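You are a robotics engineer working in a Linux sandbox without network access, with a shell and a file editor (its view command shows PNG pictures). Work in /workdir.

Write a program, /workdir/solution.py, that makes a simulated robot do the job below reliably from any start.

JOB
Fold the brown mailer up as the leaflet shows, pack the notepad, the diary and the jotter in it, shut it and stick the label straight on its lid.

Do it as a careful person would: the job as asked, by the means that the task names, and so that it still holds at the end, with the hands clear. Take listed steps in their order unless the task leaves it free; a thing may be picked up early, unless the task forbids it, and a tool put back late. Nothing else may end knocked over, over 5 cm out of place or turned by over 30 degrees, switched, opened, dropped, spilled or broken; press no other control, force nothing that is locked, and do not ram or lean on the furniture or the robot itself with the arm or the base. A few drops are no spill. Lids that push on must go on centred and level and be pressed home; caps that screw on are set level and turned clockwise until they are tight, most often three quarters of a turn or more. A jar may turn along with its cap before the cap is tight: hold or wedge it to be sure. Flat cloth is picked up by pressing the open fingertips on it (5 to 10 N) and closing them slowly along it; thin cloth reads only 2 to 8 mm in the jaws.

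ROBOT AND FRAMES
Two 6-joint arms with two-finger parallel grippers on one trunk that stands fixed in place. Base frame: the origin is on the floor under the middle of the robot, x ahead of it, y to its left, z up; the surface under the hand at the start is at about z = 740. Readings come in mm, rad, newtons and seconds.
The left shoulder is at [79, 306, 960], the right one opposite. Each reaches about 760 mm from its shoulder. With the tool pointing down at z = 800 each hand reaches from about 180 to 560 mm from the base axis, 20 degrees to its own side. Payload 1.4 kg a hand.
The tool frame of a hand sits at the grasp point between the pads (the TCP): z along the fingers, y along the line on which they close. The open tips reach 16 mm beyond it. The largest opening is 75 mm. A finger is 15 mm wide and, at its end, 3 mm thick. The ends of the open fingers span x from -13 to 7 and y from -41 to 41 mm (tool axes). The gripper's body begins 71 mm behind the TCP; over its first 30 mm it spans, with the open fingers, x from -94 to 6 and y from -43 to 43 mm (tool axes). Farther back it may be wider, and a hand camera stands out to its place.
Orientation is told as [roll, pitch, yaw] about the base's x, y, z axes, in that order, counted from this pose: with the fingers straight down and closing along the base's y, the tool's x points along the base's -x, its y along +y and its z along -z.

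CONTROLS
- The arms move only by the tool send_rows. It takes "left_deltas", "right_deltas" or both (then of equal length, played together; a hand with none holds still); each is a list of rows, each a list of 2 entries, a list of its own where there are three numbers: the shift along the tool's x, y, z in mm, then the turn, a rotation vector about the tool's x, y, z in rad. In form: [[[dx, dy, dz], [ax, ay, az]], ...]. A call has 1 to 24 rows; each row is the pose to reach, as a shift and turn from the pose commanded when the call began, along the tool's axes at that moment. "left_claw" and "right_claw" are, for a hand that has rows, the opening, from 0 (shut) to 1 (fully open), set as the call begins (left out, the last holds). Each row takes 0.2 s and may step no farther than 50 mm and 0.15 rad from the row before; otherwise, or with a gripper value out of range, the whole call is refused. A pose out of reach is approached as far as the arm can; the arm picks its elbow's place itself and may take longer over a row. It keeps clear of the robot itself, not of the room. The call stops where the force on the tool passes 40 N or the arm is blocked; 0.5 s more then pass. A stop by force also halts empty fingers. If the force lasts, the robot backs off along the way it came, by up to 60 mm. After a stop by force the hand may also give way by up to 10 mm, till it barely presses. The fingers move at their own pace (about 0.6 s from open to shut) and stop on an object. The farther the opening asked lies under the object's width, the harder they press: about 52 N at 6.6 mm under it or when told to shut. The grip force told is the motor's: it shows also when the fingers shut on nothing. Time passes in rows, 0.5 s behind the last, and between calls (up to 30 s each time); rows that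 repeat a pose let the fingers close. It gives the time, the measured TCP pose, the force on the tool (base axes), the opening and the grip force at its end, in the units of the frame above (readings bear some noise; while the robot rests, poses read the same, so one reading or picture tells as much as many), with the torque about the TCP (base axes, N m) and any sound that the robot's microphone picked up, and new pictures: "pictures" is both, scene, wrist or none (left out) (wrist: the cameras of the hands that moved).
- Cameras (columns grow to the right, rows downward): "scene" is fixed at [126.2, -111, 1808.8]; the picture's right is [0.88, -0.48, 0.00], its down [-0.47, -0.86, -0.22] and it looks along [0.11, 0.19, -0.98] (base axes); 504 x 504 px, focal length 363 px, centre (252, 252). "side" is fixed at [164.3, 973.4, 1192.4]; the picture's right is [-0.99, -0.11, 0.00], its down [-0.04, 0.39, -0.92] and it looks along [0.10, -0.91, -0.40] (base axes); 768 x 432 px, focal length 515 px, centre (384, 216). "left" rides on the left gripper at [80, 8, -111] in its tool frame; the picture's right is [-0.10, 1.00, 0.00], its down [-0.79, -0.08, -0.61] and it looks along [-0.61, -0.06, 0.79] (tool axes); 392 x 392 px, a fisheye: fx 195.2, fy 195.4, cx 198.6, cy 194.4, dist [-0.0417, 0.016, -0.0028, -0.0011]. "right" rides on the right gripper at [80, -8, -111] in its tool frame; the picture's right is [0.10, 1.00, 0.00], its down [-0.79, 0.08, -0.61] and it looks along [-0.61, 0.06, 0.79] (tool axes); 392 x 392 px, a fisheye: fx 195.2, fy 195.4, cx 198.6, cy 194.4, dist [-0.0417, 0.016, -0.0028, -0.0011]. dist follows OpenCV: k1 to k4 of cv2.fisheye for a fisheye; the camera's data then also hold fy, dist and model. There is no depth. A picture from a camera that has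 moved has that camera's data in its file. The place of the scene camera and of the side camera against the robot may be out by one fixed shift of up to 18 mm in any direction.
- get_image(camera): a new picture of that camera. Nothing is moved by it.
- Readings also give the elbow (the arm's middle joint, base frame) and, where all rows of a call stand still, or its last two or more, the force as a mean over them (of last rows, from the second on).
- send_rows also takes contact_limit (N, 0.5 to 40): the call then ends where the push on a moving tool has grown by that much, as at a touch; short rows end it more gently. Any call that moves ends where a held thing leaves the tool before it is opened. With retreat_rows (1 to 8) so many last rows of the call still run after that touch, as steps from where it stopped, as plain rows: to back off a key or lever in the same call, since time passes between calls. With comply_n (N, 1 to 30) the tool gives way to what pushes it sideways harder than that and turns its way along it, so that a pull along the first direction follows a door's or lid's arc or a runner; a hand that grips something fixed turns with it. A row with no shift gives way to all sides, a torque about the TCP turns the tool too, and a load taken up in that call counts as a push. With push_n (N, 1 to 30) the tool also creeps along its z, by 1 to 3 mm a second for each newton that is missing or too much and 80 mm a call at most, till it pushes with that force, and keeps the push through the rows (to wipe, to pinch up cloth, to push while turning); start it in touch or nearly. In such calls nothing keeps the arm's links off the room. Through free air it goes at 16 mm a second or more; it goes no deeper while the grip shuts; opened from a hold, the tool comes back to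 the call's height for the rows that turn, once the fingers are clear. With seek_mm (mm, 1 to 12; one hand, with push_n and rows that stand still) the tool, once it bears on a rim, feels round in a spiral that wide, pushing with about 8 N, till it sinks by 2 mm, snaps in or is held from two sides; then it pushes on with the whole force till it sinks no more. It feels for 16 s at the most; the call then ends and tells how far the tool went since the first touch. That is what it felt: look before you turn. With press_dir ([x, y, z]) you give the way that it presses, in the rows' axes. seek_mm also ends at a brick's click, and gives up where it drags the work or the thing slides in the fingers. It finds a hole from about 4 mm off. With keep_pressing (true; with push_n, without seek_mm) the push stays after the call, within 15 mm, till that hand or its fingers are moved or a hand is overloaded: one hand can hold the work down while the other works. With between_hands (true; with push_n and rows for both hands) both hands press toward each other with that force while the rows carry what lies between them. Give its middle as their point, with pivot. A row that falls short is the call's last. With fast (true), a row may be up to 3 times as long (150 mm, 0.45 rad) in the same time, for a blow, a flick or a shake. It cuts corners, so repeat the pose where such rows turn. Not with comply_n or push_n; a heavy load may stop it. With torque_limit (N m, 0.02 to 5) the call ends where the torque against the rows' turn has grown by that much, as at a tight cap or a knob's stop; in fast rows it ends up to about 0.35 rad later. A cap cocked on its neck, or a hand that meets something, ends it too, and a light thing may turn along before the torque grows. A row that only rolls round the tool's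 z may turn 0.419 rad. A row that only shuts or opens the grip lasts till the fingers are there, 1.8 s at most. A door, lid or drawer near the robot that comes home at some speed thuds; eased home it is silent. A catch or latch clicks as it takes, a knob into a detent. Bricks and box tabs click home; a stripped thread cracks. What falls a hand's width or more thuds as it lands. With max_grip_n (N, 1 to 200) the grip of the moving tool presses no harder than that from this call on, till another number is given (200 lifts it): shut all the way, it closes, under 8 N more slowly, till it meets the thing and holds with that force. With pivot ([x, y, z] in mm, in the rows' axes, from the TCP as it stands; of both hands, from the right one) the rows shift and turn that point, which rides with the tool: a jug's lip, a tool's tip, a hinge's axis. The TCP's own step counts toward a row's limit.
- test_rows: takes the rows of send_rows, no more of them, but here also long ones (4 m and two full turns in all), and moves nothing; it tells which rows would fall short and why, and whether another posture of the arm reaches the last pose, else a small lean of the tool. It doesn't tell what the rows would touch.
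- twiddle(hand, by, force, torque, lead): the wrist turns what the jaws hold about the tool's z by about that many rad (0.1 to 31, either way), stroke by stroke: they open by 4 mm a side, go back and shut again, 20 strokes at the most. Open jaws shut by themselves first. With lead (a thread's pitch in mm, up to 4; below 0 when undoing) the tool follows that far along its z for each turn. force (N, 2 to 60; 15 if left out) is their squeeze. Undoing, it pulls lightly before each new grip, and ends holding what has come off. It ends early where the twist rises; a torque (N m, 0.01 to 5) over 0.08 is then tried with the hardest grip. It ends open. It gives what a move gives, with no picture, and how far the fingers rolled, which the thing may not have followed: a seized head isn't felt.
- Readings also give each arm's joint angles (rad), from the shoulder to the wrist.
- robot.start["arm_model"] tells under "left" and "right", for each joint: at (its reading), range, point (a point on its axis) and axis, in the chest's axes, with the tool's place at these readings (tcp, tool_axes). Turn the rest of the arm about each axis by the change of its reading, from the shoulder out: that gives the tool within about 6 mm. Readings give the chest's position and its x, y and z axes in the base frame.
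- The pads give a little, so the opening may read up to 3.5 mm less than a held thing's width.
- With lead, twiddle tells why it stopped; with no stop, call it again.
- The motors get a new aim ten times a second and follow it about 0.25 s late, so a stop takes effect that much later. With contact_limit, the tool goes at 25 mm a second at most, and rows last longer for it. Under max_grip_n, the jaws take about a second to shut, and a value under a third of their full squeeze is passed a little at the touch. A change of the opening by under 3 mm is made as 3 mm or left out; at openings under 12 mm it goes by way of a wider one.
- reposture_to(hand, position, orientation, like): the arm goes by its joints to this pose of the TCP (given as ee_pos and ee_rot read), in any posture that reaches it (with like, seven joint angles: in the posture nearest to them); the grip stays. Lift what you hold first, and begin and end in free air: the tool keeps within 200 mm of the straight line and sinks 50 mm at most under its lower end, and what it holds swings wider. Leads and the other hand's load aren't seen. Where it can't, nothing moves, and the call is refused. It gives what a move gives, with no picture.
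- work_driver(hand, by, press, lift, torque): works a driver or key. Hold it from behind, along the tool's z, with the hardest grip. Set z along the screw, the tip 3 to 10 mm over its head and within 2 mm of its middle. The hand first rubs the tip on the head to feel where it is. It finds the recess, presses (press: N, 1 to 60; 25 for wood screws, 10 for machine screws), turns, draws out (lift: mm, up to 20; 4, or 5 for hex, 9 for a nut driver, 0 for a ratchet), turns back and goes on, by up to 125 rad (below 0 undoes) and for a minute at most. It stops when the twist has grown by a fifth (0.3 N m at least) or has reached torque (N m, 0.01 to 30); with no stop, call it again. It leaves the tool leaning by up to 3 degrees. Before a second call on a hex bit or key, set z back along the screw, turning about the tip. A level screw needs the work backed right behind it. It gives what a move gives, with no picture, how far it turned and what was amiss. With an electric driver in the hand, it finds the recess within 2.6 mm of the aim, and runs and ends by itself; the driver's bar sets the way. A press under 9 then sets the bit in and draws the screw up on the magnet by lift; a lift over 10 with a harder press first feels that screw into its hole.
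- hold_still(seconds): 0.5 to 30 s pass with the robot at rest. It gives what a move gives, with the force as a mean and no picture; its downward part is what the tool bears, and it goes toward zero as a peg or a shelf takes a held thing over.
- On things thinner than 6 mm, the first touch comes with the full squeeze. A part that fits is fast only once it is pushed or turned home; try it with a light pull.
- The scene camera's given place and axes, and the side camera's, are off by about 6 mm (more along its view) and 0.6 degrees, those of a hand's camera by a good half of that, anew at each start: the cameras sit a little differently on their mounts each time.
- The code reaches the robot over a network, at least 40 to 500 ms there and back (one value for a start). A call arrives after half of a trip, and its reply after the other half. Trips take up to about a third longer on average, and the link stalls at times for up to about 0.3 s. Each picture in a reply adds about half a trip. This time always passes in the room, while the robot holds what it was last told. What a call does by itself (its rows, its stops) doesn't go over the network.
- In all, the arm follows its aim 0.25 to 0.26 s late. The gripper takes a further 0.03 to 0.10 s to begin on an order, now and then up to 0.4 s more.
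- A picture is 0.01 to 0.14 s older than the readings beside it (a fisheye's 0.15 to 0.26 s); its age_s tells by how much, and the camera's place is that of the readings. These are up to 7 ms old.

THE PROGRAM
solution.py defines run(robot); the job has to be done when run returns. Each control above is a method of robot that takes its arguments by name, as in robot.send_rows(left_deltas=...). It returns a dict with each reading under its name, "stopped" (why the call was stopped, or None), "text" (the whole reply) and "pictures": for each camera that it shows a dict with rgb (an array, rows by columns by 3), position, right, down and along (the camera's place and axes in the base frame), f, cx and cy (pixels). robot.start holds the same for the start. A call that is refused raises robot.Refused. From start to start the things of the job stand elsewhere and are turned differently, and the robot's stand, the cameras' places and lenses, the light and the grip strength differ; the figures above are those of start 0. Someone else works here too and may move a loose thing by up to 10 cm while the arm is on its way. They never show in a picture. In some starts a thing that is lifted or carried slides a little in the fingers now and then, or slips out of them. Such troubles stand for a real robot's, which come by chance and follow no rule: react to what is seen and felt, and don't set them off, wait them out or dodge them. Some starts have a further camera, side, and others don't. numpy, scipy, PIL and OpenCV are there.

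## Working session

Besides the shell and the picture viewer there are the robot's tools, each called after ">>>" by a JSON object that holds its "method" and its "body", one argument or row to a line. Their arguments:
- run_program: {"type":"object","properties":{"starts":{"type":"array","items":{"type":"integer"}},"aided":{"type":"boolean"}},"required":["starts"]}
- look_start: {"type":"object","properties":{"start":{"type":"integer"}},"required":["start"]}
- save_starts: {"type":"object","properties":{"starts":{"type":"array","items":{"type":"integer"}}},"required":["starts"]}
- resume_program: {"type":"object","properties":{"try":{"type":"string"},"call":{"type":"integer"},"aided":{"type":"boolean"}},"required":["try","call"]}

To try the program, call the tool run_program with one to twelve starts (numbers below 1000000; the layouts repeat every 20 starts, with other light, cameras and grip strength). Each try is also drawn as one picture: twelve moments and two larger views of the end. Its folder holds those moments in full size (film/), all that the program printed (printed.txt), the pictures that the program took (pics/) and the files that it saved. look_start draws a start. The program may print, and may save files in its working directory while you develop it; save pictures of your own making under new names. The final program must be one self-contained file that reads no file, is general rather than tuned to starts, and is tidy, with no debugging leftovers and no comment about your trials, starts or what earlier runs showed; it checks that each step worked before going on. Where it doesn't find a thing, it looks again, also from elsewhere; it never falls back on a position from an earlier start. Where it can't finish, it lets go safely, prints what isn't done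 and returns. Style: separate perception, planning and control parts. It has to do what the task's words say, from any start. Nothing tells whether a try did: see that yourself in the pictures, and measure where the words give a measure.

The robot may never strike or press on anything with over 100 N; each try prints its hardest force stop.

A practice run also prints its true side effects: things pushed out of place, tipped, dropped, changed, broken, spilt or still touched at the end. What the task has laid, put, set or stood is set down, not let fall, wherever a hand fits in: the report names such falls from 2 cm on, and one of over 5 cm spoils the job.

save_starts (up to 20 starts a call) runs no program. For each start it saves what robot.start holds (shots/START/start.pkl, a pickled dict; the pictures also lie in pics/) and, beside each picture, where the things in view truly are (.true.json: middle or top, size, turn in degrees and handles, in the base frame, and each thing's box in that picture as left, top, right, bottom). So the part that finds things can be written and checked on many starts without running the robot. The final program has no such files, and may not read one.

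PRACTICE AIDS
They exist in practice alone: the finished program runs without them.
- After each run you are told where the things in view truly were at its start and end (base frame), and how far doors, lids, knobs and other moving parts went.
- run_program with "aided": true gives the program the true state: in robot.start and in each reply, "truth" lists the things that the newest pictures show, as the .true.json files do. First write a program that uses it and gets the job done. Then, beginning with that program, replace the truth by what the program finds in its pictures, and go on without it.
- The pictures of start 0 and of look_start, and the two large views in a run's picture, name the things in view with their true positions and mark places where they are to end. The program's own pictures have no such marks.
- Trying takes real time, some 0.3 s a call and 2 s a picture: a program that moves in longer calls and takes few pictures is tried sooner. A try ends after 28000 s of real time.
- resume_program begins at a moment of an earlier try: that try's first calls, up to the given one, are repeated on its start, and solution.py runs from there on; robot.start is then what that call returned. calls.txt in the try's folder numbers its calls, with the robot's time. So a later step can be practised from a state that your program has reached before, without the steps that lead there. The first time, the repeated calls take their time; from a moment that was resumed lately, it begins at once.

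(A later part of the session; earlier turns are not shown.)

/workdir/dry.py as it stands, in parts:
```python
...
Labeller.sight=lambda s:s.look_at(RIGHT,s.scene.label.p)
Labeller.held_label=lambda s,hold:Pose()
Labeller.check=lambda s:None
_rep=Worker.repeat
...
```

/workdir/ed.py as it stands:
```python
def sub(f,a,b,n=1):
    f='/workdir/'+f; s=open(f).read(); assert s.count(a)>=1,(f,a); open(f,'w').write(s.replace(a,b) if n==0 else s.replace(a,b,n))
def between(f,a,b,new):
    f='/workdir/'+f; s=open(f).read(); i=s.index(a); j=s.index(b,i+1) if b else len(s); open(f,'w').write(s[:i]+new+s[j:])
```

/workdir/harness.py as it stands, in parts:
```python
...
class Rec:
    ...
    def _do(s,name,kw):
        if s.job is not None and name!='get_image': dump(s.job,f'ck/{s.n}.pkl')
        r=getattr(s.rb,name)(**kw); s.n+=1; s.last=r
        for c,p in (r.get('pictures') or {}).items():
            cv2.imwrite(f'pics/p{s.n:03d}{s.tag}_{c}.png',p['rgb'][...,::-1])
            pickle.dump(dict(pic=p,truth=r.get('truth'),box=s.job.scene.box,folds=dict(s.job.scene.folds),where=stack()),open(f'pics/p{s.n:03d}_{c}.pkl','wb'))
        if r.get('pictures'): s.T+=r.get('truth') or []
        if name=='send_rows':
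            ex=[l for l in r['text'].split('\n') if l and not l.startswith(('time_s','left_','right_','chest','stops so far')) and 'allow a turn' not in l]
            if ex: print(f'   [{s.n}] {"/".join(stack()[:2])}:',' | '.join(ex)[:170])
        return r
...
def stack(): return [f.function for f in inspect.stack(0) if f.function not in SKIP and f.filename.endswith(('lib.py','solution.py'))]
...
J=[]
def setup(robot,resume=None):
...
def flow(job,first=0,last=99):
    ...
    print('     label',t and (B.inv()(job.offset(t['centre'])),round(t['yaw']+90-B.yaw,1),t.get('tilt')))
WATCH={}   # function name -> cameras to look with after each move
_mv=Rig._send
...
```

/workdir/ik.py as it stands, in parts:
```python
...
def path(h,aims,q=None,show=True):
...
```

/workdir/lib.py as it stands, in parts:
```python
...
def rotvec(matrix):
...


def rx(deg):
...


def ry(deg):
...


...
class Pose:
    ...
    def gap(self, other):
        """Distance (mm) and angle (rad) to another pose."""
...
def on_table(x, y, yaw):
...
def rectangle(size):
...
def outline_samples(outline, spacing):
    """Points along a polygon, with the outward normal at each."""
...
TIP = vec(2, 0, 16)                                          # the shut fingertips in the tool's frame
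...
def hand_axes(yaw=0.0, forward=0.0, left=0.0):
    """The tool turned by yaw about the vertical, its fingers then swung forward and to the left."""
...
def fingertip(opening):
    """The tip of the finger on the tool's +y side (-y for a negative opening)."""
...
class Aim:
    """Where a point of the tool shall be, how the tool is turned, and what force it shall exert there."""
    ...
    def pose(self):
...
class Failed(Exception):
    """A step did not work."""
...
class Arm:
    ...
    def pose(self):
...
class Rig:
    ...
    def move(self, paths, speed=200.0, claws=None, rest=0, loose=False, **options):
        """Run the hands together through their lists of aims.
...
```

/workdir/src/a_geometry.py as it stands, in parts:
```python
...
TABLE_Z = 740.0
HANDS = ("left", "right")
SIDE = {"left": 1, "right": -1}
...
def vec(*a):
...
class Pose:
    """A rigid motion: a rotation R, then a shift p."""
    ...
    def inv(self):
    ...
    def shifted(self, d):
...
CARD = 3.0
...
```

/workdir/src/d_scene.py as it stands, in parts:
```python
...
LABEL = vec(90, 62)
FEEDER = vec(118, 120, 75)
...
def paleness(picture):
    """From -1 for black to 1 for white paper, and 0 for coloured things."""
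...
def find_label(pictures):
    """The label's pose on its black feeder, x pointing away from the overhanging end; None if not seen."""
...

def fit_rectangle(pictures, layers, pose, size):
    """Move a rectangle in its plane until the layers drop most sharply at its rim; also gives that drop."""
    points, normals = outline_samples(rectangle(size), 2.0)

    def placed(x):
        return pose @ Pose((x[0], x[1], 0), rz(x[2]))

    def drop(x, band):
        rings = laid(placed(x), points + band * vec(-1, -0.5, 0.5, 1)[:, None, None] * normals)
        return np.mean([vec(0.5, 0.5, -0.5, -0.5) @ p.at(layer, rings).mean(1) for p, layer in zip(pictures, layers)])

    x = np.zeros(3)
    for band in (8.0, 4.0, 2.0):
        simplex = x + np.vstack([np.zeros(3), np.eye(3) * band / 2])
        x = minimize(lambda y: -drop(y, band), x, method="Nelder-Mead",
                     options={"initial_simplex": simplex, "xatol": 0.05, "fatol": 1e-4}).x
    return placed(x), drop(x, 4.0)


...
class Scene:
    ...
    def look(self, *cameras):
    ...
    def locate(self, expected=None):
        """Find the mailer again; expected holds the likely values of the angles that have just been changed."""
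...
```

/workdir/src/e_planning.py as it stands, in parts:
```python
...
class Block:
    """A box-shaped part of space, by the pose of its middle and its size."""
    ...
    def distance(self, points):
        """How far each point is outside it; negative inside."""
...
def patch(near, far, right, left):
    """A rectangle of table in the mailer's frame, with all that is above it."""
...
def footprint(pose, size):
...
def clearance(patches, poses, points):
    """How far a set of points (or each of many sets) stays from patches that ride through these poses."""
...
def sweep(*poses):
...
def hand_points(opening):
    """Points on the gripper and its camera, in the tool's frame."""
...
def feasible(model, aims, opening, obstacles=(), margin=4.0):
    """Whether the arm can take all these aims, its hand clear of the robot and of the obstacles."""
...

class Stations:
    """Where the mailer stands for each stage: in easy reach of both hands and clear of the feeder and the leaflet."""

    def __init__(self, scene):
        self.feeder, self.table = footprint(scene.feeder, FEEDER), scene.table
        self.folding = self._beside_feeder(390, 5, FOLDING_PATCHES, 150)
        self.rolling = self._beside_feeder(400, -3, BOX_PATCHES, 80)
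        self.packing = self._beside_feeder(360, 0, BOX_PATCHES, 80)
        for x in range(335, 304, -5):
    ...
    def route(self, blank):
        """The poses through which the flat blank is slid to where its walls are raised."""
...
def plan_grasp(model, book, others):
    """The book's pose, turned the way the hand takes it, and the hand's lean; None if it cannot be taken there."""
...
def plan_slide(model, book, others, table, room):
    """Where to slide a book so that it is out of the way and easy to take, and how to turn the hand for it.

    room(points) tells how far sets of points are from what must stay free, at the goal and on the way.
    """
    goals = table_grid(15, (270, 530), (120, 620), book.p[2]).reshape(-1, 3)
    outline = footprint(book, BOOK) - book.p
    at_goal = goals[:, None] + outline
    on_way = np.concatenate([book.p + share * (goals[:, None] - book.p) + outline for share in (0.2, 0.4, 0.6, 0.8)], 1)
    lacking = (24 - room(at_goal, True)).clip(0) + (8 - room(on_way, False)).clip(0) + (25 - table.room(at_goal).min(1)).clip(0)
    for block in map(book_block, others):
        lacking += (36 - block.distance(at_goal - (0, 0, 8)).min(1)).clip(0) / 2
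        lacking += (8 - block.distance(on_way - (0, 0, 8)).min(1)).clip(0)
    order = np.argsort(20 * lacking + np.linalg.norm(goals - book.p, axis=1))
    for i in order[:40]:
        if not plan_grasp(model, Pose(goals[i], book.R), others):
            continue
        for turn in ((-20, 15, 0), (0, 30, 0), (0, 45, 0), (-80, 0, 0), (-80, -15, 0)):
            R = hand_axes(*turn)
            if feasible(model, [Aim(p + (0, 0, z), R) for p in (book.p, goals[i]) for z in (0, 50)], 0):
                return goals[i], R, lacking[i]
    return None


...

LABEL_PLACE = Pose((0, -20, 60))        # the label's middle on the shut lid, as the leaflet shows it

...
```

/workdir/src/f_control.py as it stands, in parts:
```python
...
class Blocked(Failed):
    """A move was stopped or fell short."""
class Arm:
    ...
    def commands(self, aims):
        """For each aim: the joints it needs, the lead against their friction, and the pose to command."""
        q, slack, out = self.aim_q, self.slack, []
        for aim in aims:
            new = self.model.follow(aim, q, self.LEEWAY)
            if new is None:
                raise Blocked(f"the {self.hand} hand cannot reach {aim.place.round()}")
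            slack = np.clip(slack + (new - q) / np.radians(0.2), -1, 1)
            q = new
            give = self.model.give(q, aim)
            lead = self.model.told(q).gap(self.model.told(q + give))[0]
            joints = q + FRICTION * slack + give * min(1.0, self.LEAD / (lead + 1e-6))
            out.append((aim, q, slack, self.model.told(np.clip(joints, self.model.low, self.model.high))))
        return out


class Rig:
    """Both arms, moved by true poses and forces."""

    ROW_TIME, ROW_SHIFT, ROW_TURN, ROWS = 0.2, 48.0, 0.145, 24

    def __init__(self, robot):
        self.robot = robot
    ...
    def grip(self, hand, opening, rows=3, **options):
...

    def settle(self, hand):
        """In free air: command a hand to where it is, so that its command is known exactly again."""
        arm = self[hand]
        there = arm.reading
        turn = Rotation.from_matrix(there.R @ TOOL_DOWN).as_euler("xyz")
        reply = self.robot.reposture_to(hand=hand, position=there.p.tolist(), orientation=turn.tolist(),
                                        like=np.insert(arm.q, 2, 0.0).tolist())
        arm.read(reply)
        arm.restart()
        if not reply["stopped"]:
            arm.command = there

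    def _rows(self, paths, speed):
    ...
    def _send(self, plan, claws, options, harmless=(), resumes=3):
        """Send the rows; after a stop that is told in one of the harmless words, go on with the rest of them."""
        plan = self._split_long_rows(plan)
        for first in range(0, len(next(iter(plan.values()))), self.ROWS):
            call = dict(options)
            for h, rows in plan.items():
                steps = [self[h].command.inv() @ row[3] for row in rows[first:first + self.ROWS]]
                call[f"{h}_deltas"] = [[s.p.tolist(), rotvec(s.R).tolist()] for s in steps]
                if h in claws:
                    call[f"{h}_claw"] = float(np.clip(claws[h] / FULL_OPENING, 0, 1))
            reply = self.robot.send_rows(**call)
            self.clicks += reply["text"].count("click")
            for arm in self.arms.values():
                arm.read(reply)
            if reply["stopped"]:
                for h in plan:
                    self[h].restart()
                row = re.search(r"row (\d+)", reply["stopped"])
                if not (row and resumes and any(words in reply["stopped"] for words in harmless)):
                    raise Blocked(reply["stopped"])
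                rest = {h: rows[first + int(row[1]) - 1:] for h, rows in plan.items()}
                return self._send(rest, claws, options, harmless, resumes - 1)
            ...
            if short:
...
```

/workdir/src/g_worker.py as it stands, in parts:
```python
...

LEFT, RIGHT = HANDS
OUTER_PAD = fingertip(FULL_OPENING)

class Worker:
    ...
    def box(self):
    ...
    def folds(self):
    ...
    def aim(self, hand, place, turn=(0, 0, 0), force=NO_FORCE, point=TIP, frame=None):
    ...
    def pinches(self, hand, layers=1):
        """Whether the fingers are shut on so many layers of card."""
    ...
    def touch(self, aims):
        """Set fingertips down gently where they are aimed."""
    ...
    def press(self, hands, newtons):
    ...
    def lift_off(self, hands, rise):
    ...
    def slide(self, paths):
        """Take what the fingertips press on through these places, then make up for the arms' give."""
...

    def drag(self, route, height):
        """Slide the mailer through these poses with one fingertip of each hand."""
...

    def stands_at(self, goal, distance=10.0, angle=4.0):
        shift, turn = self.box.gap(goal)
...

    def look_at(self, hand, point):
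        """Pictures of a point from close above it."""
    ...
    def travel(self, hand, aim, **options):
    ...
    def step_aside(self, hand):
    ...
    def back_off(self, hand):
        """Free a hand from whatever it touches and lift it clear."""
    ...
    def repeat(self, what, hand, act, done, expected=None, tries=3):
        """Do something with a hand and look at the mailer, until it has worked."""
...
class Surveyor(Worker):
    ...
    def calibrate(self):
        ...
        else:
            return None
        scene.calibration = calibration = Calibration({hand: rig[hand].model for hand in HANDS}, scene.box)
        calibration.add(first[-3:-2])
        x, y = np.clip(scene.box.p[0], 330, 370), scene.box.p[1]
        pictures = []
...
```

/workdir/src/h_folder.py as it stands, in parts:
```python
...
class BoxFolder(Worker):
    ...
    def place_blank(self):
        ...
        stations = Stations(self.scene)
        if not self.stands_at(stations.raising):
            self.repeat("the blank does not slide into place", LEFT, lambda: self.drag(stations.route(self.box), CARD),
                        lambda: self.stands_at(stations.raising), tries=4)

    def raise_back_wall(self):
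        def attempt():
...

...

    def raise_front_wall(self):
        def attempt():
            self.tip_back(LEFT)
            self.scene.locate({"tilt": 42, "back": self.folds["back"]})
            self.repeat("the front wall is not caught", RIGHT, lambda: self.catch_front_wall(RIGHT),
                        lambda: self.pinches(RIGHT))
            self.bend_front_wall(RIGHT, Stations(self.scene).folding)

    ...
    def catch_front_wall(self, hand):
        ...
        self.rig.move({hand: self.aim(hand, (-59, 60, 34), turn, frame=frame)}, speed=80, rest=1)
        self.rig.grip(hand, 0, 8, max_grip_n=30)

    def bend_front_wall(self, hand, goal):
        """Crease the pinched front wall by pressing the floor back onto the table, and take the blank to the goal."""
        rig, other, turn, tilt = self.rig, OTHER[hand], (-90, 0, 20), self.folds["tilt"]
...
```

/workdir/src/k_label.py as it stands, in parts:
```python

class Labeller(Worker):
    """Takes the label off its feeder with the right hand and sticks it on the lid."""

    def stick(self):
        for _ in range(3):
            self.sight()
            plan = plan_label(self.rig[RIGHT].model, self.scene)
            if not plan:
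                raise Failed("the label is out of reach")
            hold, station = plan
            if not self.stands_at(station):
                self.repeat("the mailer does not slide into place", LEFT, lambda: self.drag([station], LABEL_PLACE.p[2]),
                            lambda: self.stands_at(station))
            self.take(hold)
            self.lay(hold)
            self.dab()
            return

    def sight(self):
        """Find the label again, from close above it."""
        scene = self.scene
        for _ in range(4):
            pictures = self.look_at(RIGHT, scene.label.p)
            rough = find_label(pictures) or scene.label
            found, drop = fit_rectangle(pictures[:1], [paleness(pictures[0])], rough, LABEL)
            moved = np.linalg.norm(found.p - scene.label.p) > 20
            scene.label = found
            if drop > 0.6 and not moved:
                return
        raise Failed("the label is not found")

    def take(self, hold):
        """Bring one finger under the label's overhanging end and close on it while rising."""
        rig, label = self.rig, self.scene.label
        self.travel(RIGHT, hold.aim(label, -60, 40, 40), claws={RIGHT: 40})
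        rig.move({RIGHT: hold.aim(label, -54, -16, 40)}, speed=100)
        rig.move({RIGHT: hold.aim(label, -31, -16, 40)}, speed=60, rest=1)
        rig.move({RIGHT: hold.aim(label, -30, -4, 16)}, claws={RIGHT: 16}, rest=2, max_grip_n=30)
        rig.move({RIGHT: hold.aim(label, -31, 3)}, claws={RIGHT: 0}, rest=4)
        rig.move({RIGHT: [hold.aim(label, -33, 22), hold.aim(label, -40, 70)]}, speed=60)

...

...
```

```bash
cd /workdir && cat > /tmp/e.py <<'EOF'
import sys; sys.path.insert(0,'/workdir')
from ed import *
sub('src/e_planning.py','''class Stations:''','''def plan_press(model, hand, places):
    """How to turn a hand so that its fingertips can press on each of these places; None if it cannot."""
    for yaw, forward in ((-20, 15), (0, 30), (0, 45), (-80, 0), (-80, -15)):
        R = hand_axes(SIDE[hand] * yaw, forward)
        if feasible(model, [Aim(place + (0, 0, z), R) for place in places for z in (0, 50)], 0):
            return R
    return None


class Stations:''')
between('src/e_planning.py','''        if not plan_grasp(model, Pose(goals[i], book.R), others):''','''    return None


# ---- Label''','''        if plan_grasp(model, Pose(goals[i], book.R), others):
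            R = plan_press(model, LEFT, (book.p, goals[i]))
            if R is not None:
                return goals[i], R, lacking[i]
''')
sub('src/a_geometry.py','HANDS = ("left", "right")','HANDS = LEFT, RIGHT = "left", "right"')
sub('src/g_worker.py','LEFT, RIGHT = HANDS\n','')
between('src/g_worker.py','    def drag(','    def stands_at','''    def drag(self, route, spot):
        """Slide the mailer through these poses, one fingertip of each hand pressing on this spot."""
        aims = {}
        for hand in HANDS:
            places = [pose(vec(1, SIDE[hand], 1) * spot) for pose in (self.box, *route)]
            R = plan_press(self.rig[hand].model, hand, places)
            if R is None:
                raise Failed("the mailer is out of reach")
            aims[hand] = Aim(places[0], R)
        self.rig.move({hand: self.rig[hand].route(aim.shifted((0, 0, 70))) for hand, aim in aims.items()},
                      claws=dict.fromkeys(HANDS, 0))
        self.touch(aims)
        self.press(HANDS, 6)
        held = {hand: self.box.inv()(self.rig[hand].aim.place) for hand in HANDS}
        self.slide({hand: [pose(held[hand]) for pose in sweep(self.box, *route)[1:]] for hand in HANDS})
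        self.scene.box = route[-1]
        self.lift_off(HANDS, 70)

''')
sub('src/h_folder.py','''lambda: self.drag(stations.route(self.box), CARD),
''','''
                        lambda: self.drag(stations.route(self.box), (np.clip(350 - self.box.p[0], 0, 40), 145, CARD)),
''')
sub('src/h_folder.py','LEFT, \n','LEFT,\n')
sub('src/k_label.py','self.drag([station], LABEL_PLACE.p[2])','self.drag([station], (0, 85, LABEL_PLACE.p[2]))')
EOF
python3 /tmp/e.py; python3 build.py; cat > solution.py <<'EOF'
import sys; sys.path.insert(0,'/workdir'); from harness import *
@guard
def run(robot):
    job=setup(robot,('114_start2','2'))
    WATCH['slide']=('scene',)
    flow(job,2,2)
EOF
time ./dryall
```

```text
0: A(335,50) B(390,105) R(400,0) P(360,0) slid n(237,468)>(270,465) d(304,347)>(405,420) j(506,322)>(525,435) end(400,0)/0 | fold_wingR:feeder=7 leave_lidR:feeder=7 
1: A(335,0) B(390,0) R(400,0) P(360,0) slid n(590,138)>(510,435) d(588,274)>(525,330) j(435,228)>(405,315) end(360,0)/0 |  
2: A(335,0) B(390,0) R(400,0) P(360,0) slid d(430,302)>(480,330) j(638,253)>(525,450) end(360,0)/0 |  
3: A(335,125) B(390,95) R(400,15) P(360,55) slid j(511,375)>(510,435) end(400,55)/0 | pry_wingR:dev=-3 
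4: A(335,0) B(390,80) R(400,0) P(360,0) slid d(557,352)>(495,405) j(635,451)>(525,525) end(360,0)/0 |  
5: A(315,20) B(390,50) R(400,0) P(360,0) slid n(252,469)>(270,480) end(360,0)/0 | takeR:plate=3 
6: A(335,100) B(390,150) R(400,35) P(360,35) slid n(228,411)>(285,435) j(546,340)>(525,480) end(360,35)/0 | overfold_front_wallL:dev=-6 take_lidL:dev=-3 fold_wingR:feeder=7 leave_lidR:feeder=7 
7: A(335,0) B(390,60) R(400,0) P(360,0) slid n(542,285)>(525,360) d(421,236)>(435,465) end(400,0)/0 | fold_wingR:feeder=7 
8: A(335,0) B(390,0) R(400,0) P(360,0) slid n(329,241)>(300,300) j(629,169)>(525,450) end(360,0)/0 | slideL:camx=-0 
9: A(335,0) B(390,5) R(400,0) P(360,0) slid n(482,272)>(390,315) j(633,285)>(525,300) end(400,0)/0 |  
10: A(330,0) B(390,10) R(400,0) P(360,0) slid n(499,280)>(495,315) d(220,232)>(285,300) j(486,165)>(330,435) end(360,0)/0 | raise_sideR:feeder=7 
11: A(335,0) B(390,0) R(400,0) P(360,0) slid n(530,156)>(525,285) d(258,266)>(285,300) end(360,0)/20 |  
12: A(305,0) B(390,0) R(400,0) P(360,0) slid n(219,289)>(285,300) d(435,223)>(390,375) j(569,172)>(525,330) end(360,0)/0 | catch_front_wallR:plate=3 
13: A(335,5) B(390,70) R(400,0) P(360,0) slid d(345,317)>(270,345) j(448,310)>(465,375) end(400,0)/0 | fold_wingR:feeder=7 leave_lidR:feeder=8 
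14: A(335,75) B(390,135) R(400,10) P(360,10) slid n(290,380)>(285,435) d(402,365)>(405,450) j(539,346)>(525,450) end(360,10)/0 | overfold_front_wallL:dev=-4 fold_wingR:feeder=7 leave_lidR:feeder=7 
15: A(335,0) B(390,50) R(400,0) P(360,0) slid n(342,322)>(345,345) j(472,270)>(270,435) end(360,0)/0 | fold_wingR:feeder=7 
16: A(335,0) B(390,0) R(400,0) P(360,0) slid n(423,223)>(330,300) j(595,145)>(525,285) end(360,0)/20 |  
17: A(335,80) B(390,140) R(400,20) P(360,15) slid n(314,399)>(300,435) j(627,350)>(495,585) end(360,15)/0 | overfold_front_wallL:dev=-5 fold_wingR:feeder=7 leave_lidR:feeder=7 
18: A(335,0) B(390,0) R(400,0) P(360,0) slid d(506,238)>(420,435) end(360,0)/0 |  
19: A(335,30) B(390,90) R(400,0) P(360,0) slid j(518,335)>(525,390) end(400,0)/0 | fold_wingR:feeder=7 
real	2m51.181s
user	5m30.637s
sys	0m0.865s
```

>>> {"method": "resume_program", "body": {
  "try": "114_start2",
  "call": 64,
  "aided": true
}}

```text
start 2: the program ran to its end; ended at 115 s after 31 calls; force stops 0; side effects: none; picture: runs/124_start2/film.png
truly, at the start (base frame, mm): brown mailer middle [403.0, 29.0, 741.0], turned -122.0 degrees; notepad middle [375.0, 424.0, 748.0], turned -41.0 degrees; brown mailer inside top [406.0, 27.0, 743.0], turned -122.0 degrees; diary middle [430.0, 302.0, 748.0], turned 110.0 degrees; jotter middle [638.0, 253.0, 748.0], turned -19.0 degrees; label middle [423.0, -355.0, 815.0], turned -111.0 degrees; brown mailer left front ear middle [400.0, 186.0, 741.0], turned to -0.0 degrees (shut 90.0, open 0.0); label feeder middle [459.0, -369.0, 777.0], turned -111.0 degrees; brown mailer front wall middle [329.0, 76.0, 741.0], turned to 0.0 degrees (shut 90.0, open 0.0); brown mailer left outer wall middle [477.0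, 145.0, 741.0], turned to -0.0 degrees (shut 90.0, open 0.0); brown mailer left wall top middle [494.0, 172.0, 741.0], turned to 0.0 degrees (shut 90.0, open 0.0); brown mailer left inner wall middle [511.0, 199.0, 741.0], turned to 0.0 degrees (shut 90.0, open 0.0); brown mailer right inner wall middle [295.0, -141.0, 741.0], turned to 0.0 degrees (shut 90.0, open 0.0); brown mailer left back ear middle [546.0, 93.0, 741.0], turned to 0.0 degrees (shut 90.0, open 0.0); brown mailer right wall top middle [312.0, -114.0, 741.0], turned to 0.0 degrees (shut 90.0, open 0.0); brown mailer right front ear middle [259.0, -35.0, 741.0], turned to -0.0 degrees (shut 90.0, open 0.0)
truly, at the end (base frame, mm): brown mailer middle [344.0, 0.0, 742.0], turned -88.0 degrees; notepad middle [375.0, 424.0, 748.0], turned -41.0 degrees; brown mailer inside top [348.0, 0.0, 743.0], turned -88.0 degrees; diary middle [494.0, 338.0, 748.0], turned 110.0 degrees; jotter middle [544.0, 440.0, 748.0], turned -18.0 degrees; label middle [423.0, -355.0, 815.0], turned -111.0 degrees; brown mailer right outer wall middle [348.0, -137.0, 741.0], turned to -0.0 degrees (shut 90.0, open 0.0); brown mailer right wall top middle [349.0, -170.0, 742.0], turned to 0.3 degrees (shut 90.0, open 0.0); brown mailer left outer wall middle [340.0, 138.0, 741.0], turned to -0.0 degrees (shut 90.0, open 0.0); brown mailer left wall top middle [339.0, 170.0, 742.0], turned to 0.2 degrees (shut 90.0, open 0.0); brown mailer right inner wall middle [350.0, -202.0, 742.0], turned to -0.0 degrees (shut 90.0, open 0.0); brown mailer left inner wall middle [339.0, 202.0, 742.0], turned to -0.0 degrees (shut 90.0, open 0.0); brown mailer left front ear middle [254.0, 129.0, 742.0], turned to 0.0 degrees (shut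 90.0, open 0.0); brown mailer right front ear middle [261.0, -133.0, 742.0], turned to 0.0 degrees (shut 90.0, open 0.0); brown mailer right back ear middle [435.0, -128.0, 742.0], turned to 0.0 degrees (shut 90.0, open 0.0); brown mailer left back ear middle [427.0, 134.0, 742.0], turned to 0.0 degrees (shut 90.0, open 0.0)
truly, parts that move: brown mailer left front ear turns from 90 (shut) to 0 (open) degrees: -0 at the start, -0 to -0 on the way, 0 at the end; brown mailer front wall turns from 90 (shut) to 0 (open) degrees: 0 at the start, 0 to 0 on the way, 0 at the end; brown mailer left outer wall turns from 90 (shut) to 0 (open) degrees: -0 at the start, -0 to -0 on the way, -0 at the end; brown mailer left wall top turns from 90 (shut) to 0 (open) degrees: 0 at the start, 0 to 0.2 on the way, 0.2 at the end; brown mailer left inner wall turns from 90 (shut) to 0 (open) degrees: 0 at the start, 0 to 0 on the way, -0 at the end; brown mailer right inner wall turns from 90 (shut) to 0 (open) degrees: 0 at the start, 0 to 0 on the way, -0 at the end; brown mailer left back ear turns from 90 (shut) to 0 (open) degrees: 0 at the start, 0 to 0 on the way, 0 at the end; brown mailer right wall top turns from 90 (shut) to 0 (open) degrees: 0 at the start, 0 to 0.3 on the way, 0.3 at the end
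```

```bash
cd /workdir && ./lg 124
```

```text
#### 124_start2
resumed at 64 off 0.3
== 2 place_blank @64
 [67] loc place_blank (396,33,-31)
 [72] slide l [-115 57 4] e[6 4 1] F[4 2 4] w0 | r [50 -178 2] e[-2 2 -0] F[-5 -1 8] w0
 [73] slide (350,11,-4) ERR(44,26,-27)
 [74] slide l [-121 52 4] e[7 2 1] F[5 2 4] w0 | r [51 -179 2] e[-3 3 -0] F[-5 -0 8] w0
 [75] slide (348,10,-3) ERR(47,26,-28)
 [76] slide l [-121 55 5] e[-0 3 1] F[-6 -1 2] w0 | r [49 -177 3] e[-2 1 0] F[-2 -4 3] w0
 [77] slide (348,10,-3) ERR(47,26,-29)
 [81] loc place_blank (348,10,-3)
 [86] slide l [-26 136 4] e[7 2 1] F[6 -1 3] w0 | r [ 4 -153 3] e[-3 2 0] F[-1 4 5] w0
 [87] slide (340,5,1) ERR(8,5,-4)
 [88] slide l [-34 133 4] e[6 1 1] F[7 -1 3] w0 | r [ 7 -155 2] e[-5 3 -0] F[-5 0 7] w0
 [89] slide (338,4,3) ERR(11,6,-6)
 [90] slide l [-31 135 5] e[2 3 0] F[-5 3 2] w0 | r [ 5 -153 3] e[-1 2 1] F[3 2 1] w0
 [91] slide (338,4,3) ERR(11,6,-6)
 [95] loc place_blank (338,4,3)
== done @95 cpu 4
END
```

```bash
cd /workdir && ./lg 113 | tail -42 | cut -c1-150; ls runs/113*/pics/*.png | sed 's/.*\///' | tr '\n' ' '
```

```text
#### 113_start4
resumed at 391 off 0.4
== 10 shut @391
 [397] travel l [13 103 61] e[-1 1 -4] F[4 1 13] w0 | r [19 -189 230] e[-1 1 0] F[1 -1 1] w54
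 [398] travel (360,-4,-1)
 [399] swing_lid_down l [13 103 61] e[-1 1 -4] F[4 0 14] w0 | r [45 -10 236] e[-2 0 1] F[-8 -5 -4] w54
 [400] swing_lid_down (360,-4,-1)
 [401] swing_lid_down l [13 103 61] e[-1 1 -4] F[1 -0 14] w0 | r [17 -15 152] e[-5 -5 -4] F[-3 0 6] w54
 [402] swing_lid_down (360,-4,-1) lid=4 tuck=116
 [403] swing_lid_down/shut: stopped in row 7 (right hand): the held thing left the tool; the commanded pose is now the measured one
 [404] swing_lid_down l [12 102 61] e[-2 1 -4] F[4 -1 14] w0 | r [-44 -15 61] e[3 -5 -1] F[-3 0 6] w42
 [405] swing_lid_down (361,-4,-1) Li=94 Lt=86 lid=77
 [405] swing_lid_down l [12 102 61] e[-2 1 -4] F[4 -1 14] w0 | r [-44 -15 61] e[3 -5 -1] F[-3 0 6] w42
 [406] swing_lid_down (361,-4,-1)
 [407] swing_lid_down l [13 103 60] e[-1 1 -5] F[1 -0 15] w0 | r [-9 -17 64] e[1 -7 -8] F[-1 -2 3] w50
 [408] swing_lid_down (360,-4,-1) lid=86 tuck=94
 [409] swing_lid_down l [13 103 60] e[-1 1 -5] F[0 -0 14] w0 | r [-8 -19 55] e[3 -9 -7] F[-1 -0 15] w75
 [410] swing_lid_down (360,-4,-1) lid=91 tuck=89
 [411] lift_off l [13 103 60] e[-1 1 -5] F[0 0 14] w0 | r [-10 -12 150] e[1 -2 -2] F[2 2 -2] w75
 [412] lift_off (360,-4,-1)
 [418] loc shut (361,-4,-1)
== 11 stick @418
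 [432] loc lay (361,-4,-1)
== done @464 cpu 6
 [467] end (358,-4,-1) ERR(3,-0,0)
 label (array([ -7., -18., 59.]), np.float64(-0.1), 2)
END
439_right.png 446_side.png 448_side.png 450_side.png 453_side.png 454_side.png 456_side.png 459_side.png 461_side.png 465_scene.png 466_left.png 467_right.png 469_right.png 470_scene.png 479_scene.png 480_left.png 481_right.png 515_scene.png 516_side.png 517_left.png p398_travel_side.png p400_swing_lid_down_side.png p402_swing_lid_down_side.png p405_swing_lid_down_side.png p406_swing_lid_down_side.png p408_swing_lid_down_side.png p410_swing_lid_down_side.png p412_lift_off_side.png p416_scene.png p417_left.png p418_right.png p420_right.png p421_scene.png p430_scene.png p431_left.png p432_right.png p465_end_scene.png p466_end_side.png p467_end_left.png 
```

```bash
cd /workdir && python3 mont.py 113 3 392 'p420_right' 'p430_scene:130,60,400,330' 'p431_left' 'p432_right' 'p465_end_scene:130,60,400,330' 'p467_end_left'
```

```text
(no output)
```

View /workdir/v/a.png

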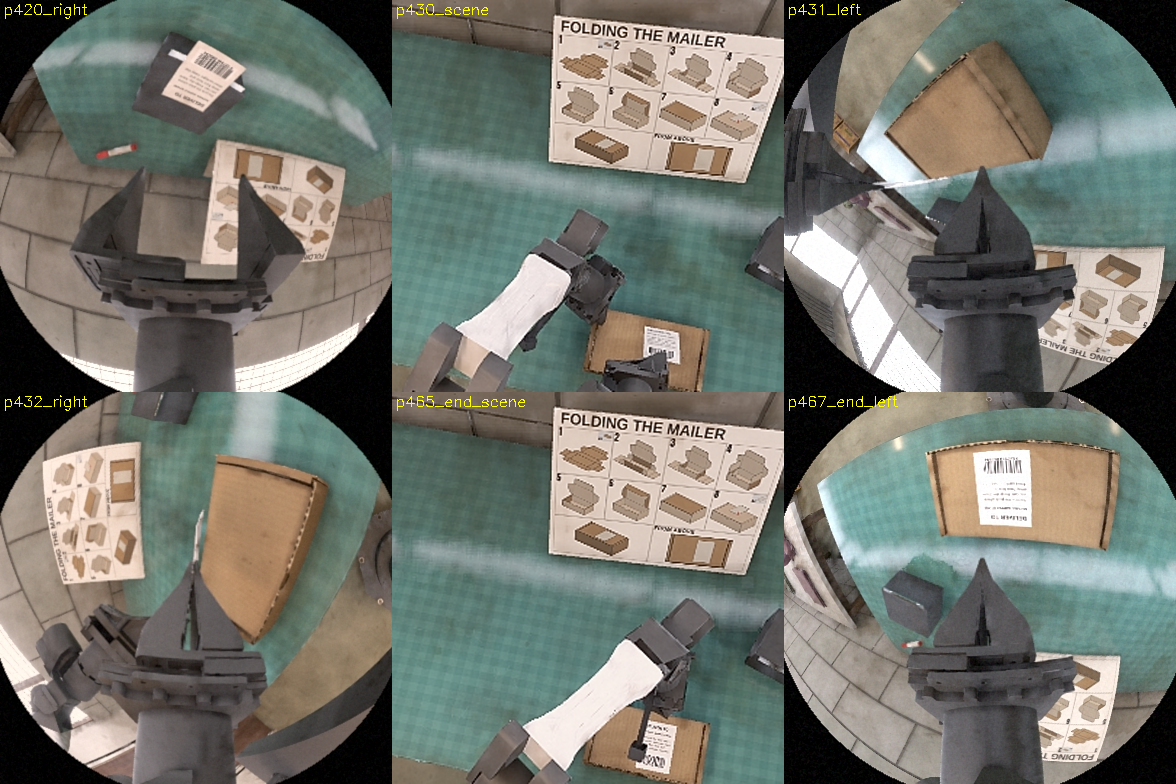

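```bash
cd /workdir && cat > /tmp/e.py <<'EOF'
import sys; sys.path.insert(0,'/workdir')
from ed import *
between('src/e_planning.py','LABEL_PLACE = ',None,'''LABEL_PLACE = Pose((2, -20, 60))        # the label's middle on the shut lid, as the leaflet shows it


class LabelHold:
    """A way for the right hand to hold the label's near end between its pads."""

    TILT, PINCH = 50, -31.0             # the fingers' angle from the vertical; where along the label their tips are

    def __init__(self, flip, swing):
        self.flip, self.swing = flip, swing

    def aim(self, label, along, up, opening=0.0):
        """The lower fingertip at this place on the middle line of a label that lies at this pose."""
        R = label.R @ ry(-self.TILT) @ rx(self.swing) @ hand_axes(90 * self.flip, 0, 0)
        return Aim(label((along, 0, up)), R, point=fingertip(self.flip * opening))

    def carried(self, tool):
        """The pose of the label as it stands out straight from the fingers of a hand at this pose."""
        R = tool.R @ self.aim(Pose(), 0, 0).R.T @ ry(90 - self.TILT)
        return Pose(tool(TIP), R) @ Pose((-self.PINCH, 0, 0))

    def taking(self, label):
        return [self.aim(label, *place, 40) for place in ((-62, 40), (-58, -16), (self.PINCH, -16), (-42, 70))]

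    def laying(self, box):
        return [self.aim(box @ LABEL_PLACE, *place, 14) for place in ((-9, 85), (-30, 7), (-72, 10), (-62, 80))]


def label_holds(model, scene):
    """The holds in which the label can be taken from its feeder, the straightest first."""
    feeder = Block(scene.feeder, FEEDER)
    for swing in (0, 15, -15, 30, -30, 45, -45):
        for flip in (1, -1):
            hold = LabelHold(flip, swing)
            aims = hold.taking(scene.label)
            if feeder.distance(aims[2].pose(hand_points(40))[2:]).min() > -3 and feasible(model, aims, 40):
                yield hold


def label_stations(scene):
    """Where the shut mailer may be slid to be labelled, the nearest first."""
    box, feeder = scene.box, footprint(scene.feeder, FEEDER)
    moves = [on_table(x, box.p[1] + dy, yaw) for x in (360, 400, 440) for dy in (0, 50, 100) for yaw in (0, 20, 40, 60, -20)]
    moves.sort(key=lambda pose: np.dot(box.gap(pose), (1, 150)))
    return [box] + [pose for pose in moves if clearance([patch(-62, 62, -110, 110)], sweep(box, pose)[1:], feeder) > 12]
''')
sub('src/f_control.py','''    def settle(self, hand):''','''    def can_follow(self, hand, aims):
        """Whether the robot finds the way through these aims in reach and clear of its own body."""
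        arm = self[hand]
        try:
            rows = arm.commands(self._rows({hand: arm.route(aims[0]) + aims[1:]}, 200.0)[hand])
        except Blocked:
            return False
        rows = [rows[i] for i in np.unique(np.linspace(0, len(rows) - 1, self.ROWS).round().astype(int))]
        return "every row is in reach" in self.robot.test_rows(**{f"{hand}_deltas": arm.deltas(rows)})["text"]

    def settle(self, hand):''')
sub('src/f_control.py','''                steps = [self[h].command.inv() @ row[3] for row in rows[first:first + self.ROWS]]
                call[f"{h}_deltas"] = [[s.p.tolist(), rotvec(s.R).tolist()] for s in steps]
''','''                call[f"{h}_deltas"] = self[h].deltas(rows[first:first + self.ROWS])
''')
sub('src/f_control.py','''        return out


class Rig:''','''        return out

    def deltas(self, rows):
        """Rows as the robot takes them: from the pose commanded now."""
        steps = [self.command.inv() @ row[3] for row in rows]
        return [[step.p.tolist(), rotvec(step.R).tolist()] for step in steps]


class Rig:''')
sub('src/g_worker.py','''    def stands_at(self''','''    def bring(self, goal, drag):
        """Drag the mailer until it stands at the goal, closely if that can be had."""
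        for tolerance in ((10, 4), (10, 4), (12, 5), (16, 7), (20, 10)):
            if self.stands_at(goal, *tolerance):
                return
            self.repeat("", LEFT, drag, lambda: True)
        if not self.stands_at(goal, 20, 10):
            raise Failed("the mailer does not slide into place")

    def stands_at(self''')
between('src/h_folder.py','''        if not self.stands_at(stations.raising):''','''    def raise_back_wall''','''        self.bring(stations.raising,
                   lambda: self.drag(stations.route(self.box), (np.clip(350 - self.box.p[0], 0, 40), 145, CARD)))

''')
between('src/h_folder.py','''            self.scene.locate({"tilt": 42''','''            self.bend_front_wall''','''            self.folds["tilt"] = self.folds["back"] - 2
            self.scene.locate()
            self.catch_front_wall(RIGHT)
''')
sub('src/h_folder.py','''        self.rig.grip(hand, 0, 8, max_grip_n=30)
''','''        self.rig.grip(hand, 0, 8, max_grip_n=30)
        if not self.pinches(hand):
            raise Blocked("the front wall is not caught")
''')
open('/workdir/src/k_label.py','w').write('''

class Labeller(Worker):
    """Takes the label off its feeder with the right hand and sticks it on the lid."""

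    def stick(self):
        for _ in range(4):
            self.sight()
            hold, station = self.plan()
            if not self.stands_at(station):
                self.bring(station, lambda: self.drag([station], (0, 85, LABEL_PLACE.p[2])))
                continue
            try:
                self.take(hold)
                place = self.align(hold)
            except Blocked:
                self.put_back(hold)
                continue
            self.lay(hold, place)
            self.dab()
            return self.inspect()
        raise Failed("the label cannot be taken")

    def sight(self):
        """Find the label again, from close above it."""
        scene = self.scene
        for _ in range(4):
            pictures = self.look_at(RIGHT, scene.label.p)
            rough = find_label(pictures) or scene.label
            found, drop = fit_rectangle(pictures[:1], rough, LABEL)
            moved = np.linalg.norm(found.p - scene.label.p) > 20
            scene.label = found
            if drop > 0.6 and not moved:
                return
        raise Failed("the label is not found")

    def plan(self):
        """A hold in which the label can be both taken and laid, and where the mailer has to stand for it."""
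        rig, scene, model = self.rig, self.scene, self.rig[RIGHT].model
        holds = [hold for hold in label_holds(model, scene) if rig.can_follow(RIGHT, hold.taking(scene.label))]
        for station in label_stations(scene):
            for hold in holds:
                aims = hold.laying(station)
                if feasible(model, aims, 14, [Block(scene.feeder, FEEDER)]) and rig.can_follow(RIGHT, aims):
                    return hold, station
        raise Failed("the label is out of reach")

    def take(self, hold):
        """Bring one finger under the label's overhanging end and close on it while rising."""
        rig, label = self.rig, self.scene.label
        self.travel(RIGHT, hold.aim(label, -60, 40, 40), claws={RIGHT: 40})
        rig.move({RIGHT: hold.aim(label, -54, -16, 40)}, speed=100)
        rig.move({RIGHT: hold.aim(label, hold.PINCH, -16, 40)}, speed=60, rest=1)
        rig.move({RIGHT: hold.aim(label, hold.PINCH + 1, -4, 16)}, claws={RIGHT: 16}, rest=2, max_grip_n=30)
        rig.move({RIGHT: hold.aim(label, hold.PINCH, 3)}, claws={RIGHT: 0}, rest=4)
        rig.move({RIGHT: [hold.aim(label, -33, 22), hold.aim(label, -40, 70)]}, speed=60)

    def put_back(self, hold):
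        """After a failed try: open the fingers where the label was taken, in case that they hold it."""
        rig, label = self.rig, self.scene.label
        self.back_off(LEFT)
        if rig[RIGHT].width < 3:
            self.travel(RIGHT, hold.aim(label, -12, 70))
            rig.move({RIGHT: [hold.aim(label, *step) for step in self.DESCENT]}, speed=40)
            rig.move({RIGHT: [hold.aim(label, -31, -6, 24), hold.aim(label, -58, -6, 24)]}, claws={RIGHT: 24}, speed=30)
        self.back_off(RIGHT)

    def align(self, hold):
        """Look at the label over the lid; gives the pose to lay it at, allowing for how it sits in the fingers."""
        self.travel(LEFT, self.aim(LEFT, (70, 85, 135), (-100, 0, 15)), claws={LEFT: 0})
        self.travel(RIGHT, hold.aim(self.box @ LABEL_PLACE, -12, 85))
        self.scene.locate()
        meant = hold.carried(self.rig[RIGHT].pose)
        seen, drop = fit_rectangle(self.scene.look(LEFT), meant, LABEL)
        if drop < 0.4:
            raise Blocked("the label is not in the fingers")
        return self.box @ LABEL_PLACE @ seen.inv() @ meant

    DESCENT = ((-9, 52), (-14, 40), (-22, 25), (-28, 12), (-30, 7))

    def lay(self, hold, place):
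        """Lower the label onto the lid, far end first, and let it go while the left hand holds it down."""
        rig, turn, spot = self.rig, (-30, 0, 35), LABEL_PLACE((20, 0, 0))
        rig.move({RIGHT: hold.aim(place, -9, 64), LEFT: self.aim(LEFT, (20, 90, 120), turn)}, speed=80, rest=1)
        rig.move({RIGHT: [hold.aim(place, *step) for step in self.DESCENT]}, speed=40, rest=1)
        rig.move({LEFT: self.aim(LEFT, spot + (0, 0, 40), turn)})
        self.hold(LEFT, spot, turn, 8)
        rig.move({RIGHT: hold.aim(place, -30, 6, 14)}, claws={RIGHT: 14}, rest=2)
        rig.move({RIGHT: [hold.aim(place, -45, 6, 14), hold.aim(place, -70, 10, 14)]}, speed=30, rest=1)
        rig.move({RIGHT: hold.aim(place, -60, 80, 14)})
        self.step_aside(RIGHT)
        self.lift_off([LEFT], 15)

    def dab(self):
        """Press the label down from end to end."""
        for u in (0, -18, -36, 36):
            spot = LABEL_PLACE((u, 0, 0))
            self.rig.move({LEFT: self.aim(LEFT, spot + (0, 0, 15), (0, 0, 20))}, claws={LEFT: 0})
            self.hold(LEFT, spot, (0, 0, 20), 6)
            self.lift_off([LEFT], 15)
        self.lift_off([LEFT], 90)

    def inspect(self):
        self.scene.locate({"lid": 90})
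        meant = self.box @ LABEL_PLACE
        seen, drop = fit_rectangle(self.scene.look(LEFT), meant, LABEL)
        if drop < 0.4 or abs(seen.yaw - meant.yaw) > 6:
            raise Failed("the label is not seen to lie straight on the lid")
''')
sub('src/d_scene.py','''def fit_rectangle(pictures, layers, pose, size):
    """Move a rectangle in its plane until the layers drop most sharply at its rim; also gives that drop."""
    points, normals = outline_samples(rectangle(size), 2.0)
''','''def fit_rectangle(pictures, pose, size):
    """Move a rectangle in its plane until the paleness drops most sharply at its rim; also gives that drop."""
    points, normals = outline_samples(rectangle(size), 2.0)
    layers = [paleness(picture) for picture in pictures]
''')
sub('harness.py','''WATCH={}''','''_fr=lib.fit_rectangle
def fr(P,pose,size):
    r=_fr(P,pose,size); e=pose.inv()@r[0]; print(f'  [{J[0].rig.robot.n}] rect {stack()[0]} ({e.p[0]:.1f},{e.p[1]:.1f},{e.yaw:.1f}) drop {r[1]:.2f}') if J else 0; return r
lib.fit_rectangle=fr
_pl=Labeller.plan
def pl(w):
    h,s=_pl(w); print('   hold',h.flip,h.swing,'station',s.p[:2],round(s.yaw),'label',w.scene.label.p[:2],round(w.scene.label.yaw)) if J else 0; return h,s
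Labeller.plan=pl
WATCH={}''')
sub('harness.py',"if s.job is not None and name!='get_image': dump","if s.job is not None and name not in('get_image','test_rows'): dump")
sub('dry.py','''Labeller.held_label=lambda s,hold:Pose()
Labeller.check=lambda s:None''','''lib.fit_rectangle=lambda P,pose,size:(pose,1)
Rig.can_follow=lambda *a:True''')
EOF
python3 /tmp/e.py; python3 build.py; python3 dry.py 0 3 11; sed -n '1,6p;$p' runs/114_start0/calls.txt | cut -c1-200; grep -c . runs/114_start0/calls.txt; cat > solution.py <<'EOF'
import sys; sys.path.insert(0,'/workdir'); from harness import *
@guard
def run(robot):
    job=setup(robot,('114_start0','11'))
    flow(job,11); label(job,'end')
EOF
```

```text
0: A(335,50) B(390,105) R(400,0) P(360,0) slid n(237,468)>(270,465) d(304,347)>(405,420) j(506,322)>(525,435) end(400,0)/0 | fold_wingR:feeder=7 leave_lidR:feeder=7 [288 calls 36 looks 13s]
3: A(335,125) B(390,95) R(400,15) P(360,55) slid j(511,375)>(510,435) end(400,55)/0 | pry_wingR:dev=-3 [270 calls 36 looks 14s]
11: A(335,0) B(390,0) R(400,0) P(360,0) slid n(530,156)>(525,285) d(258,266)>(285,300) end(360,0)/20 |  [280 calls 36 looks 15s]
1 3.4 s send_rows
2 3.5 s get_image
3 3.7 s get_image
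4 3.8 s get_image
5 6.4 s send_rows
6 6.5 s get_image
442 649.9 s get_image
442
```

>>> {"method": "resume_program", "body": {
  "try": "114_start0",
  "call": 422,
  "aided": true
}}

```text
start 0: the program ran to its end; ended at 672 s after 56 calls; force stops 0; side effects: none; picture: runs/125_start0/film.png
truly, at the start (base frame, mm): brown mailer middle [283.0, 55.0, 741.0], turned -73.0 degrees; notepad middle [237.0, 468.0, 748.0], turned -161.0 degrees; brown mailer inside top [287.0, 56.0, 743.0], turned -73.0 degrees; diary middle [304.0, 347.0, 748.0], turned 148.0 degrees; jotter middle [506.0, 322.0, 748.0], turned -61.0 degrees; label middle [294.0, -278.0, 815.0], turned -73.0 degrees; brown mailer front wall middle [200.0, 28.0, 741.0], turned to 0.0 degrees (shut 90.0, open 0.0); brown mailer right outer wall middle [325.0, -76.0, 741.0], turned to 0.0 degrees (shut 90.0, open 0.0); brown mailer right front ear middle [240.0, -96.0, 741.0], turned to -0.0 degrees (shut 90.0, open 0.0); brown mailer back wall middle [368.0, 81.0, 741.0], turned to -0.0 degrees (shut 90.0, open 0.0); brown mailer right wall top middle [335.0, -107.0, 741.0], turned to 0.0 degrees (shut 90.0, open 0.0); brown mailer right back ear middle [406.0, -44.0, 741.0], turned to 0.0 degrees (shut 90.0, open 0.0); brown mailer right inner wall middle [344.0, -138.0, 741.0], turned to 0.0 degrees (shut 90.0, open 0.0); brown mailer left inner wall middle [223.0, 247.0, 741.0], turned to 0.0 degrees (shut 90.0, open 0.0); brown mailer left back ear middle [327.0, 206.0, 741.0], turned to 0.0 degrees (shut 90.0, open 0.0); brown mailer left wall top middle [232.0, 217.0, 741.0], turned to 0.0 degrees (shut 90.0, open 0.0)
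truly, at the end (base frame, mm): brown mailer middle [354.0, -5.0, 741.0], turned -94.0 degrees; label middle [294.0, -278.0, 815.0], turned -73.0 degrees; brown mailer left wall top middle [362.0, 100.0, 800.0], turned to 86.0 degrees (shut 90.0, open 0.0); brown mailer lid middle [355.0, -5.0, 800.0], turned to 88.7 degrees (shut 90.0, open 0.0); brown mailer right wall top middle [346.0, -109.0, 800.0], turned to 80.6 degrees (shut 90.0, open 0.0); brown mailer left inner wall middle [362.0, 97.0, 771.0], turned to 93.3 degrees (shut 90.0, open 0.0); brown mailer left outer wall middle [363.0, 104.0, 771.0], turned to 89.5 degrees (shut 90.0, open 0.0); brown mailer tuck flap middle [298.0, 0.0, 775.0], turned to 90.8 degrees (shut 90.0, open 0.0); brown mailer front wall middle [295.0, 0.0, 770.0], turned to 89.2 degrees (shut 90.0, open 0.0); brown mailer right inner wall middle [347.0, -106.0, 772.0], turned to 98.6 degrees (shut 90.0, open 0.0); brown mailer right outer wall middle [346.0, -113.0, 771.0], turned to 89.6 degrees (shut 90.0, open 0.0); label feeder middle [331.0, -267.0, 777.0], turned -73.0 degrees
truly, parts that move: brown mailer front wall turns from 90 (shut) to 0 (open) degrees: 0 at the start, 0 to 162 on the way, 89.2 at the end; brown mailer right outer wall turns from 90 (shut) to 0 (open) degrees: 0 at the start, 0 to 90.4 on the way, 89.6 at the end; brown mailer right front ear turns from 90 (shut) to 0 (open) degrees: -0 at the start, -78.8 to 172 on the way, 89.5 at the end; brown mailer back wall turns from 90 (shut) to 0 (open) degrees: -0 at the start, -0 to 92.3 on the way, 90.8 at the end; brown mailer right wall top turns from 90 (shut) to 0 (open) degrees: 0 at the start, 0 to 98.1 on the way, 80.6 at the end; brown mailer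 right back ear turns from 90 (shut) to 0 (open) degrees: 0 at the start, 0 to 172 on the way, 89.5 at the end; brown mailer right inner wall turns from 90 (shut) to 0 (open) degrees: 0 at the start, 0 to 111.7 on the way, 98.6 at the end; brown mailer left inner wall turns from 90 (shut) to 0 (open) degrees: 0 at the start, 0 to 107.8 on the way, 93.3 at the end
```

```bash
cd /workdir && ./lg 125
```

```text
#### 125_start0
resumed at 422 off 0.7
== 11 stick @422
 [425] rect sight (0.5,-1.2,1.5) drop 1.31
 hold -1 45 station [400. -2.] 0 label [ 292. -277.] 17
 [428] drag/bring: stopped in row 12 (left hand): the arm was blocked (arm near the other arm); the commanded pose is now the measured one
 BLOCKED stopped in row 12 (left hand): the arm was blocked (arm near the other drag/bring
 [435] loc bring (350,-3,-4) THINKS lid=105
 [436] drag/bring: left hand out of reach, approached as far as the arm can: row 4 (row 4: the arm would meet the other arm; short by 12.0 mm and 0.035 rad)
 BLOCKED the left hand falls short drag/bring
 [445] loc bring (350,-3,-4) THINKS lid=104
 [446] drag/bring: left hand out of reach, approached as far as the arm can: row 2 (row 2: the arm would meet the other arm; short by 12.0 mm and 0.017 rad) | right hand out of reach, appro
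 BLOCKED the left hand falls short drag/bring
 [455] loc bring (350,-3,-4) THINKS lid=103
 [456] drag/bring: left hand out of reach, approached as far as the arm can: row 1 (row 1: the arm would meet the other arm; short by 18.0 mm and 0.017 rad) | right hand out of reach, appro
 BLOCKED the left hand falls short drag/bring
 [461] back_off/bring: right hand out of reach, approached as far as the arm can: row 3 (row 3: the arm would meet the other arm; short by 5.0 mm and 0.017 rad)
 BLOCKED the right hand falls short back_off/bring
 [464] loc bring (350,-3,-4) THINKS lid=103
 [465] drag/bring: left hand out of reach, approached as far as the arm can: row 1 (row 1: the arm would meet the other arm; short by 34.0 mm and 0.017 rad) | right hand out of reach, appro
 BLOCKED the left hand falls short drag/bring
 [474] loc bring (350,-3,-4) THINKS lid=102 tuck=75
EXC Failed the mailer does not slide into place [('stick', 2079), ('bring', 1365)]
 [474] at exc l [-28 89 300] e[0 0 -0] F[-1 1 -0] w0 | r [-17 -97 319] e[0 0 0] F[-1 -1 0] w0
 [478] exc (350,-3,-4)
END
```

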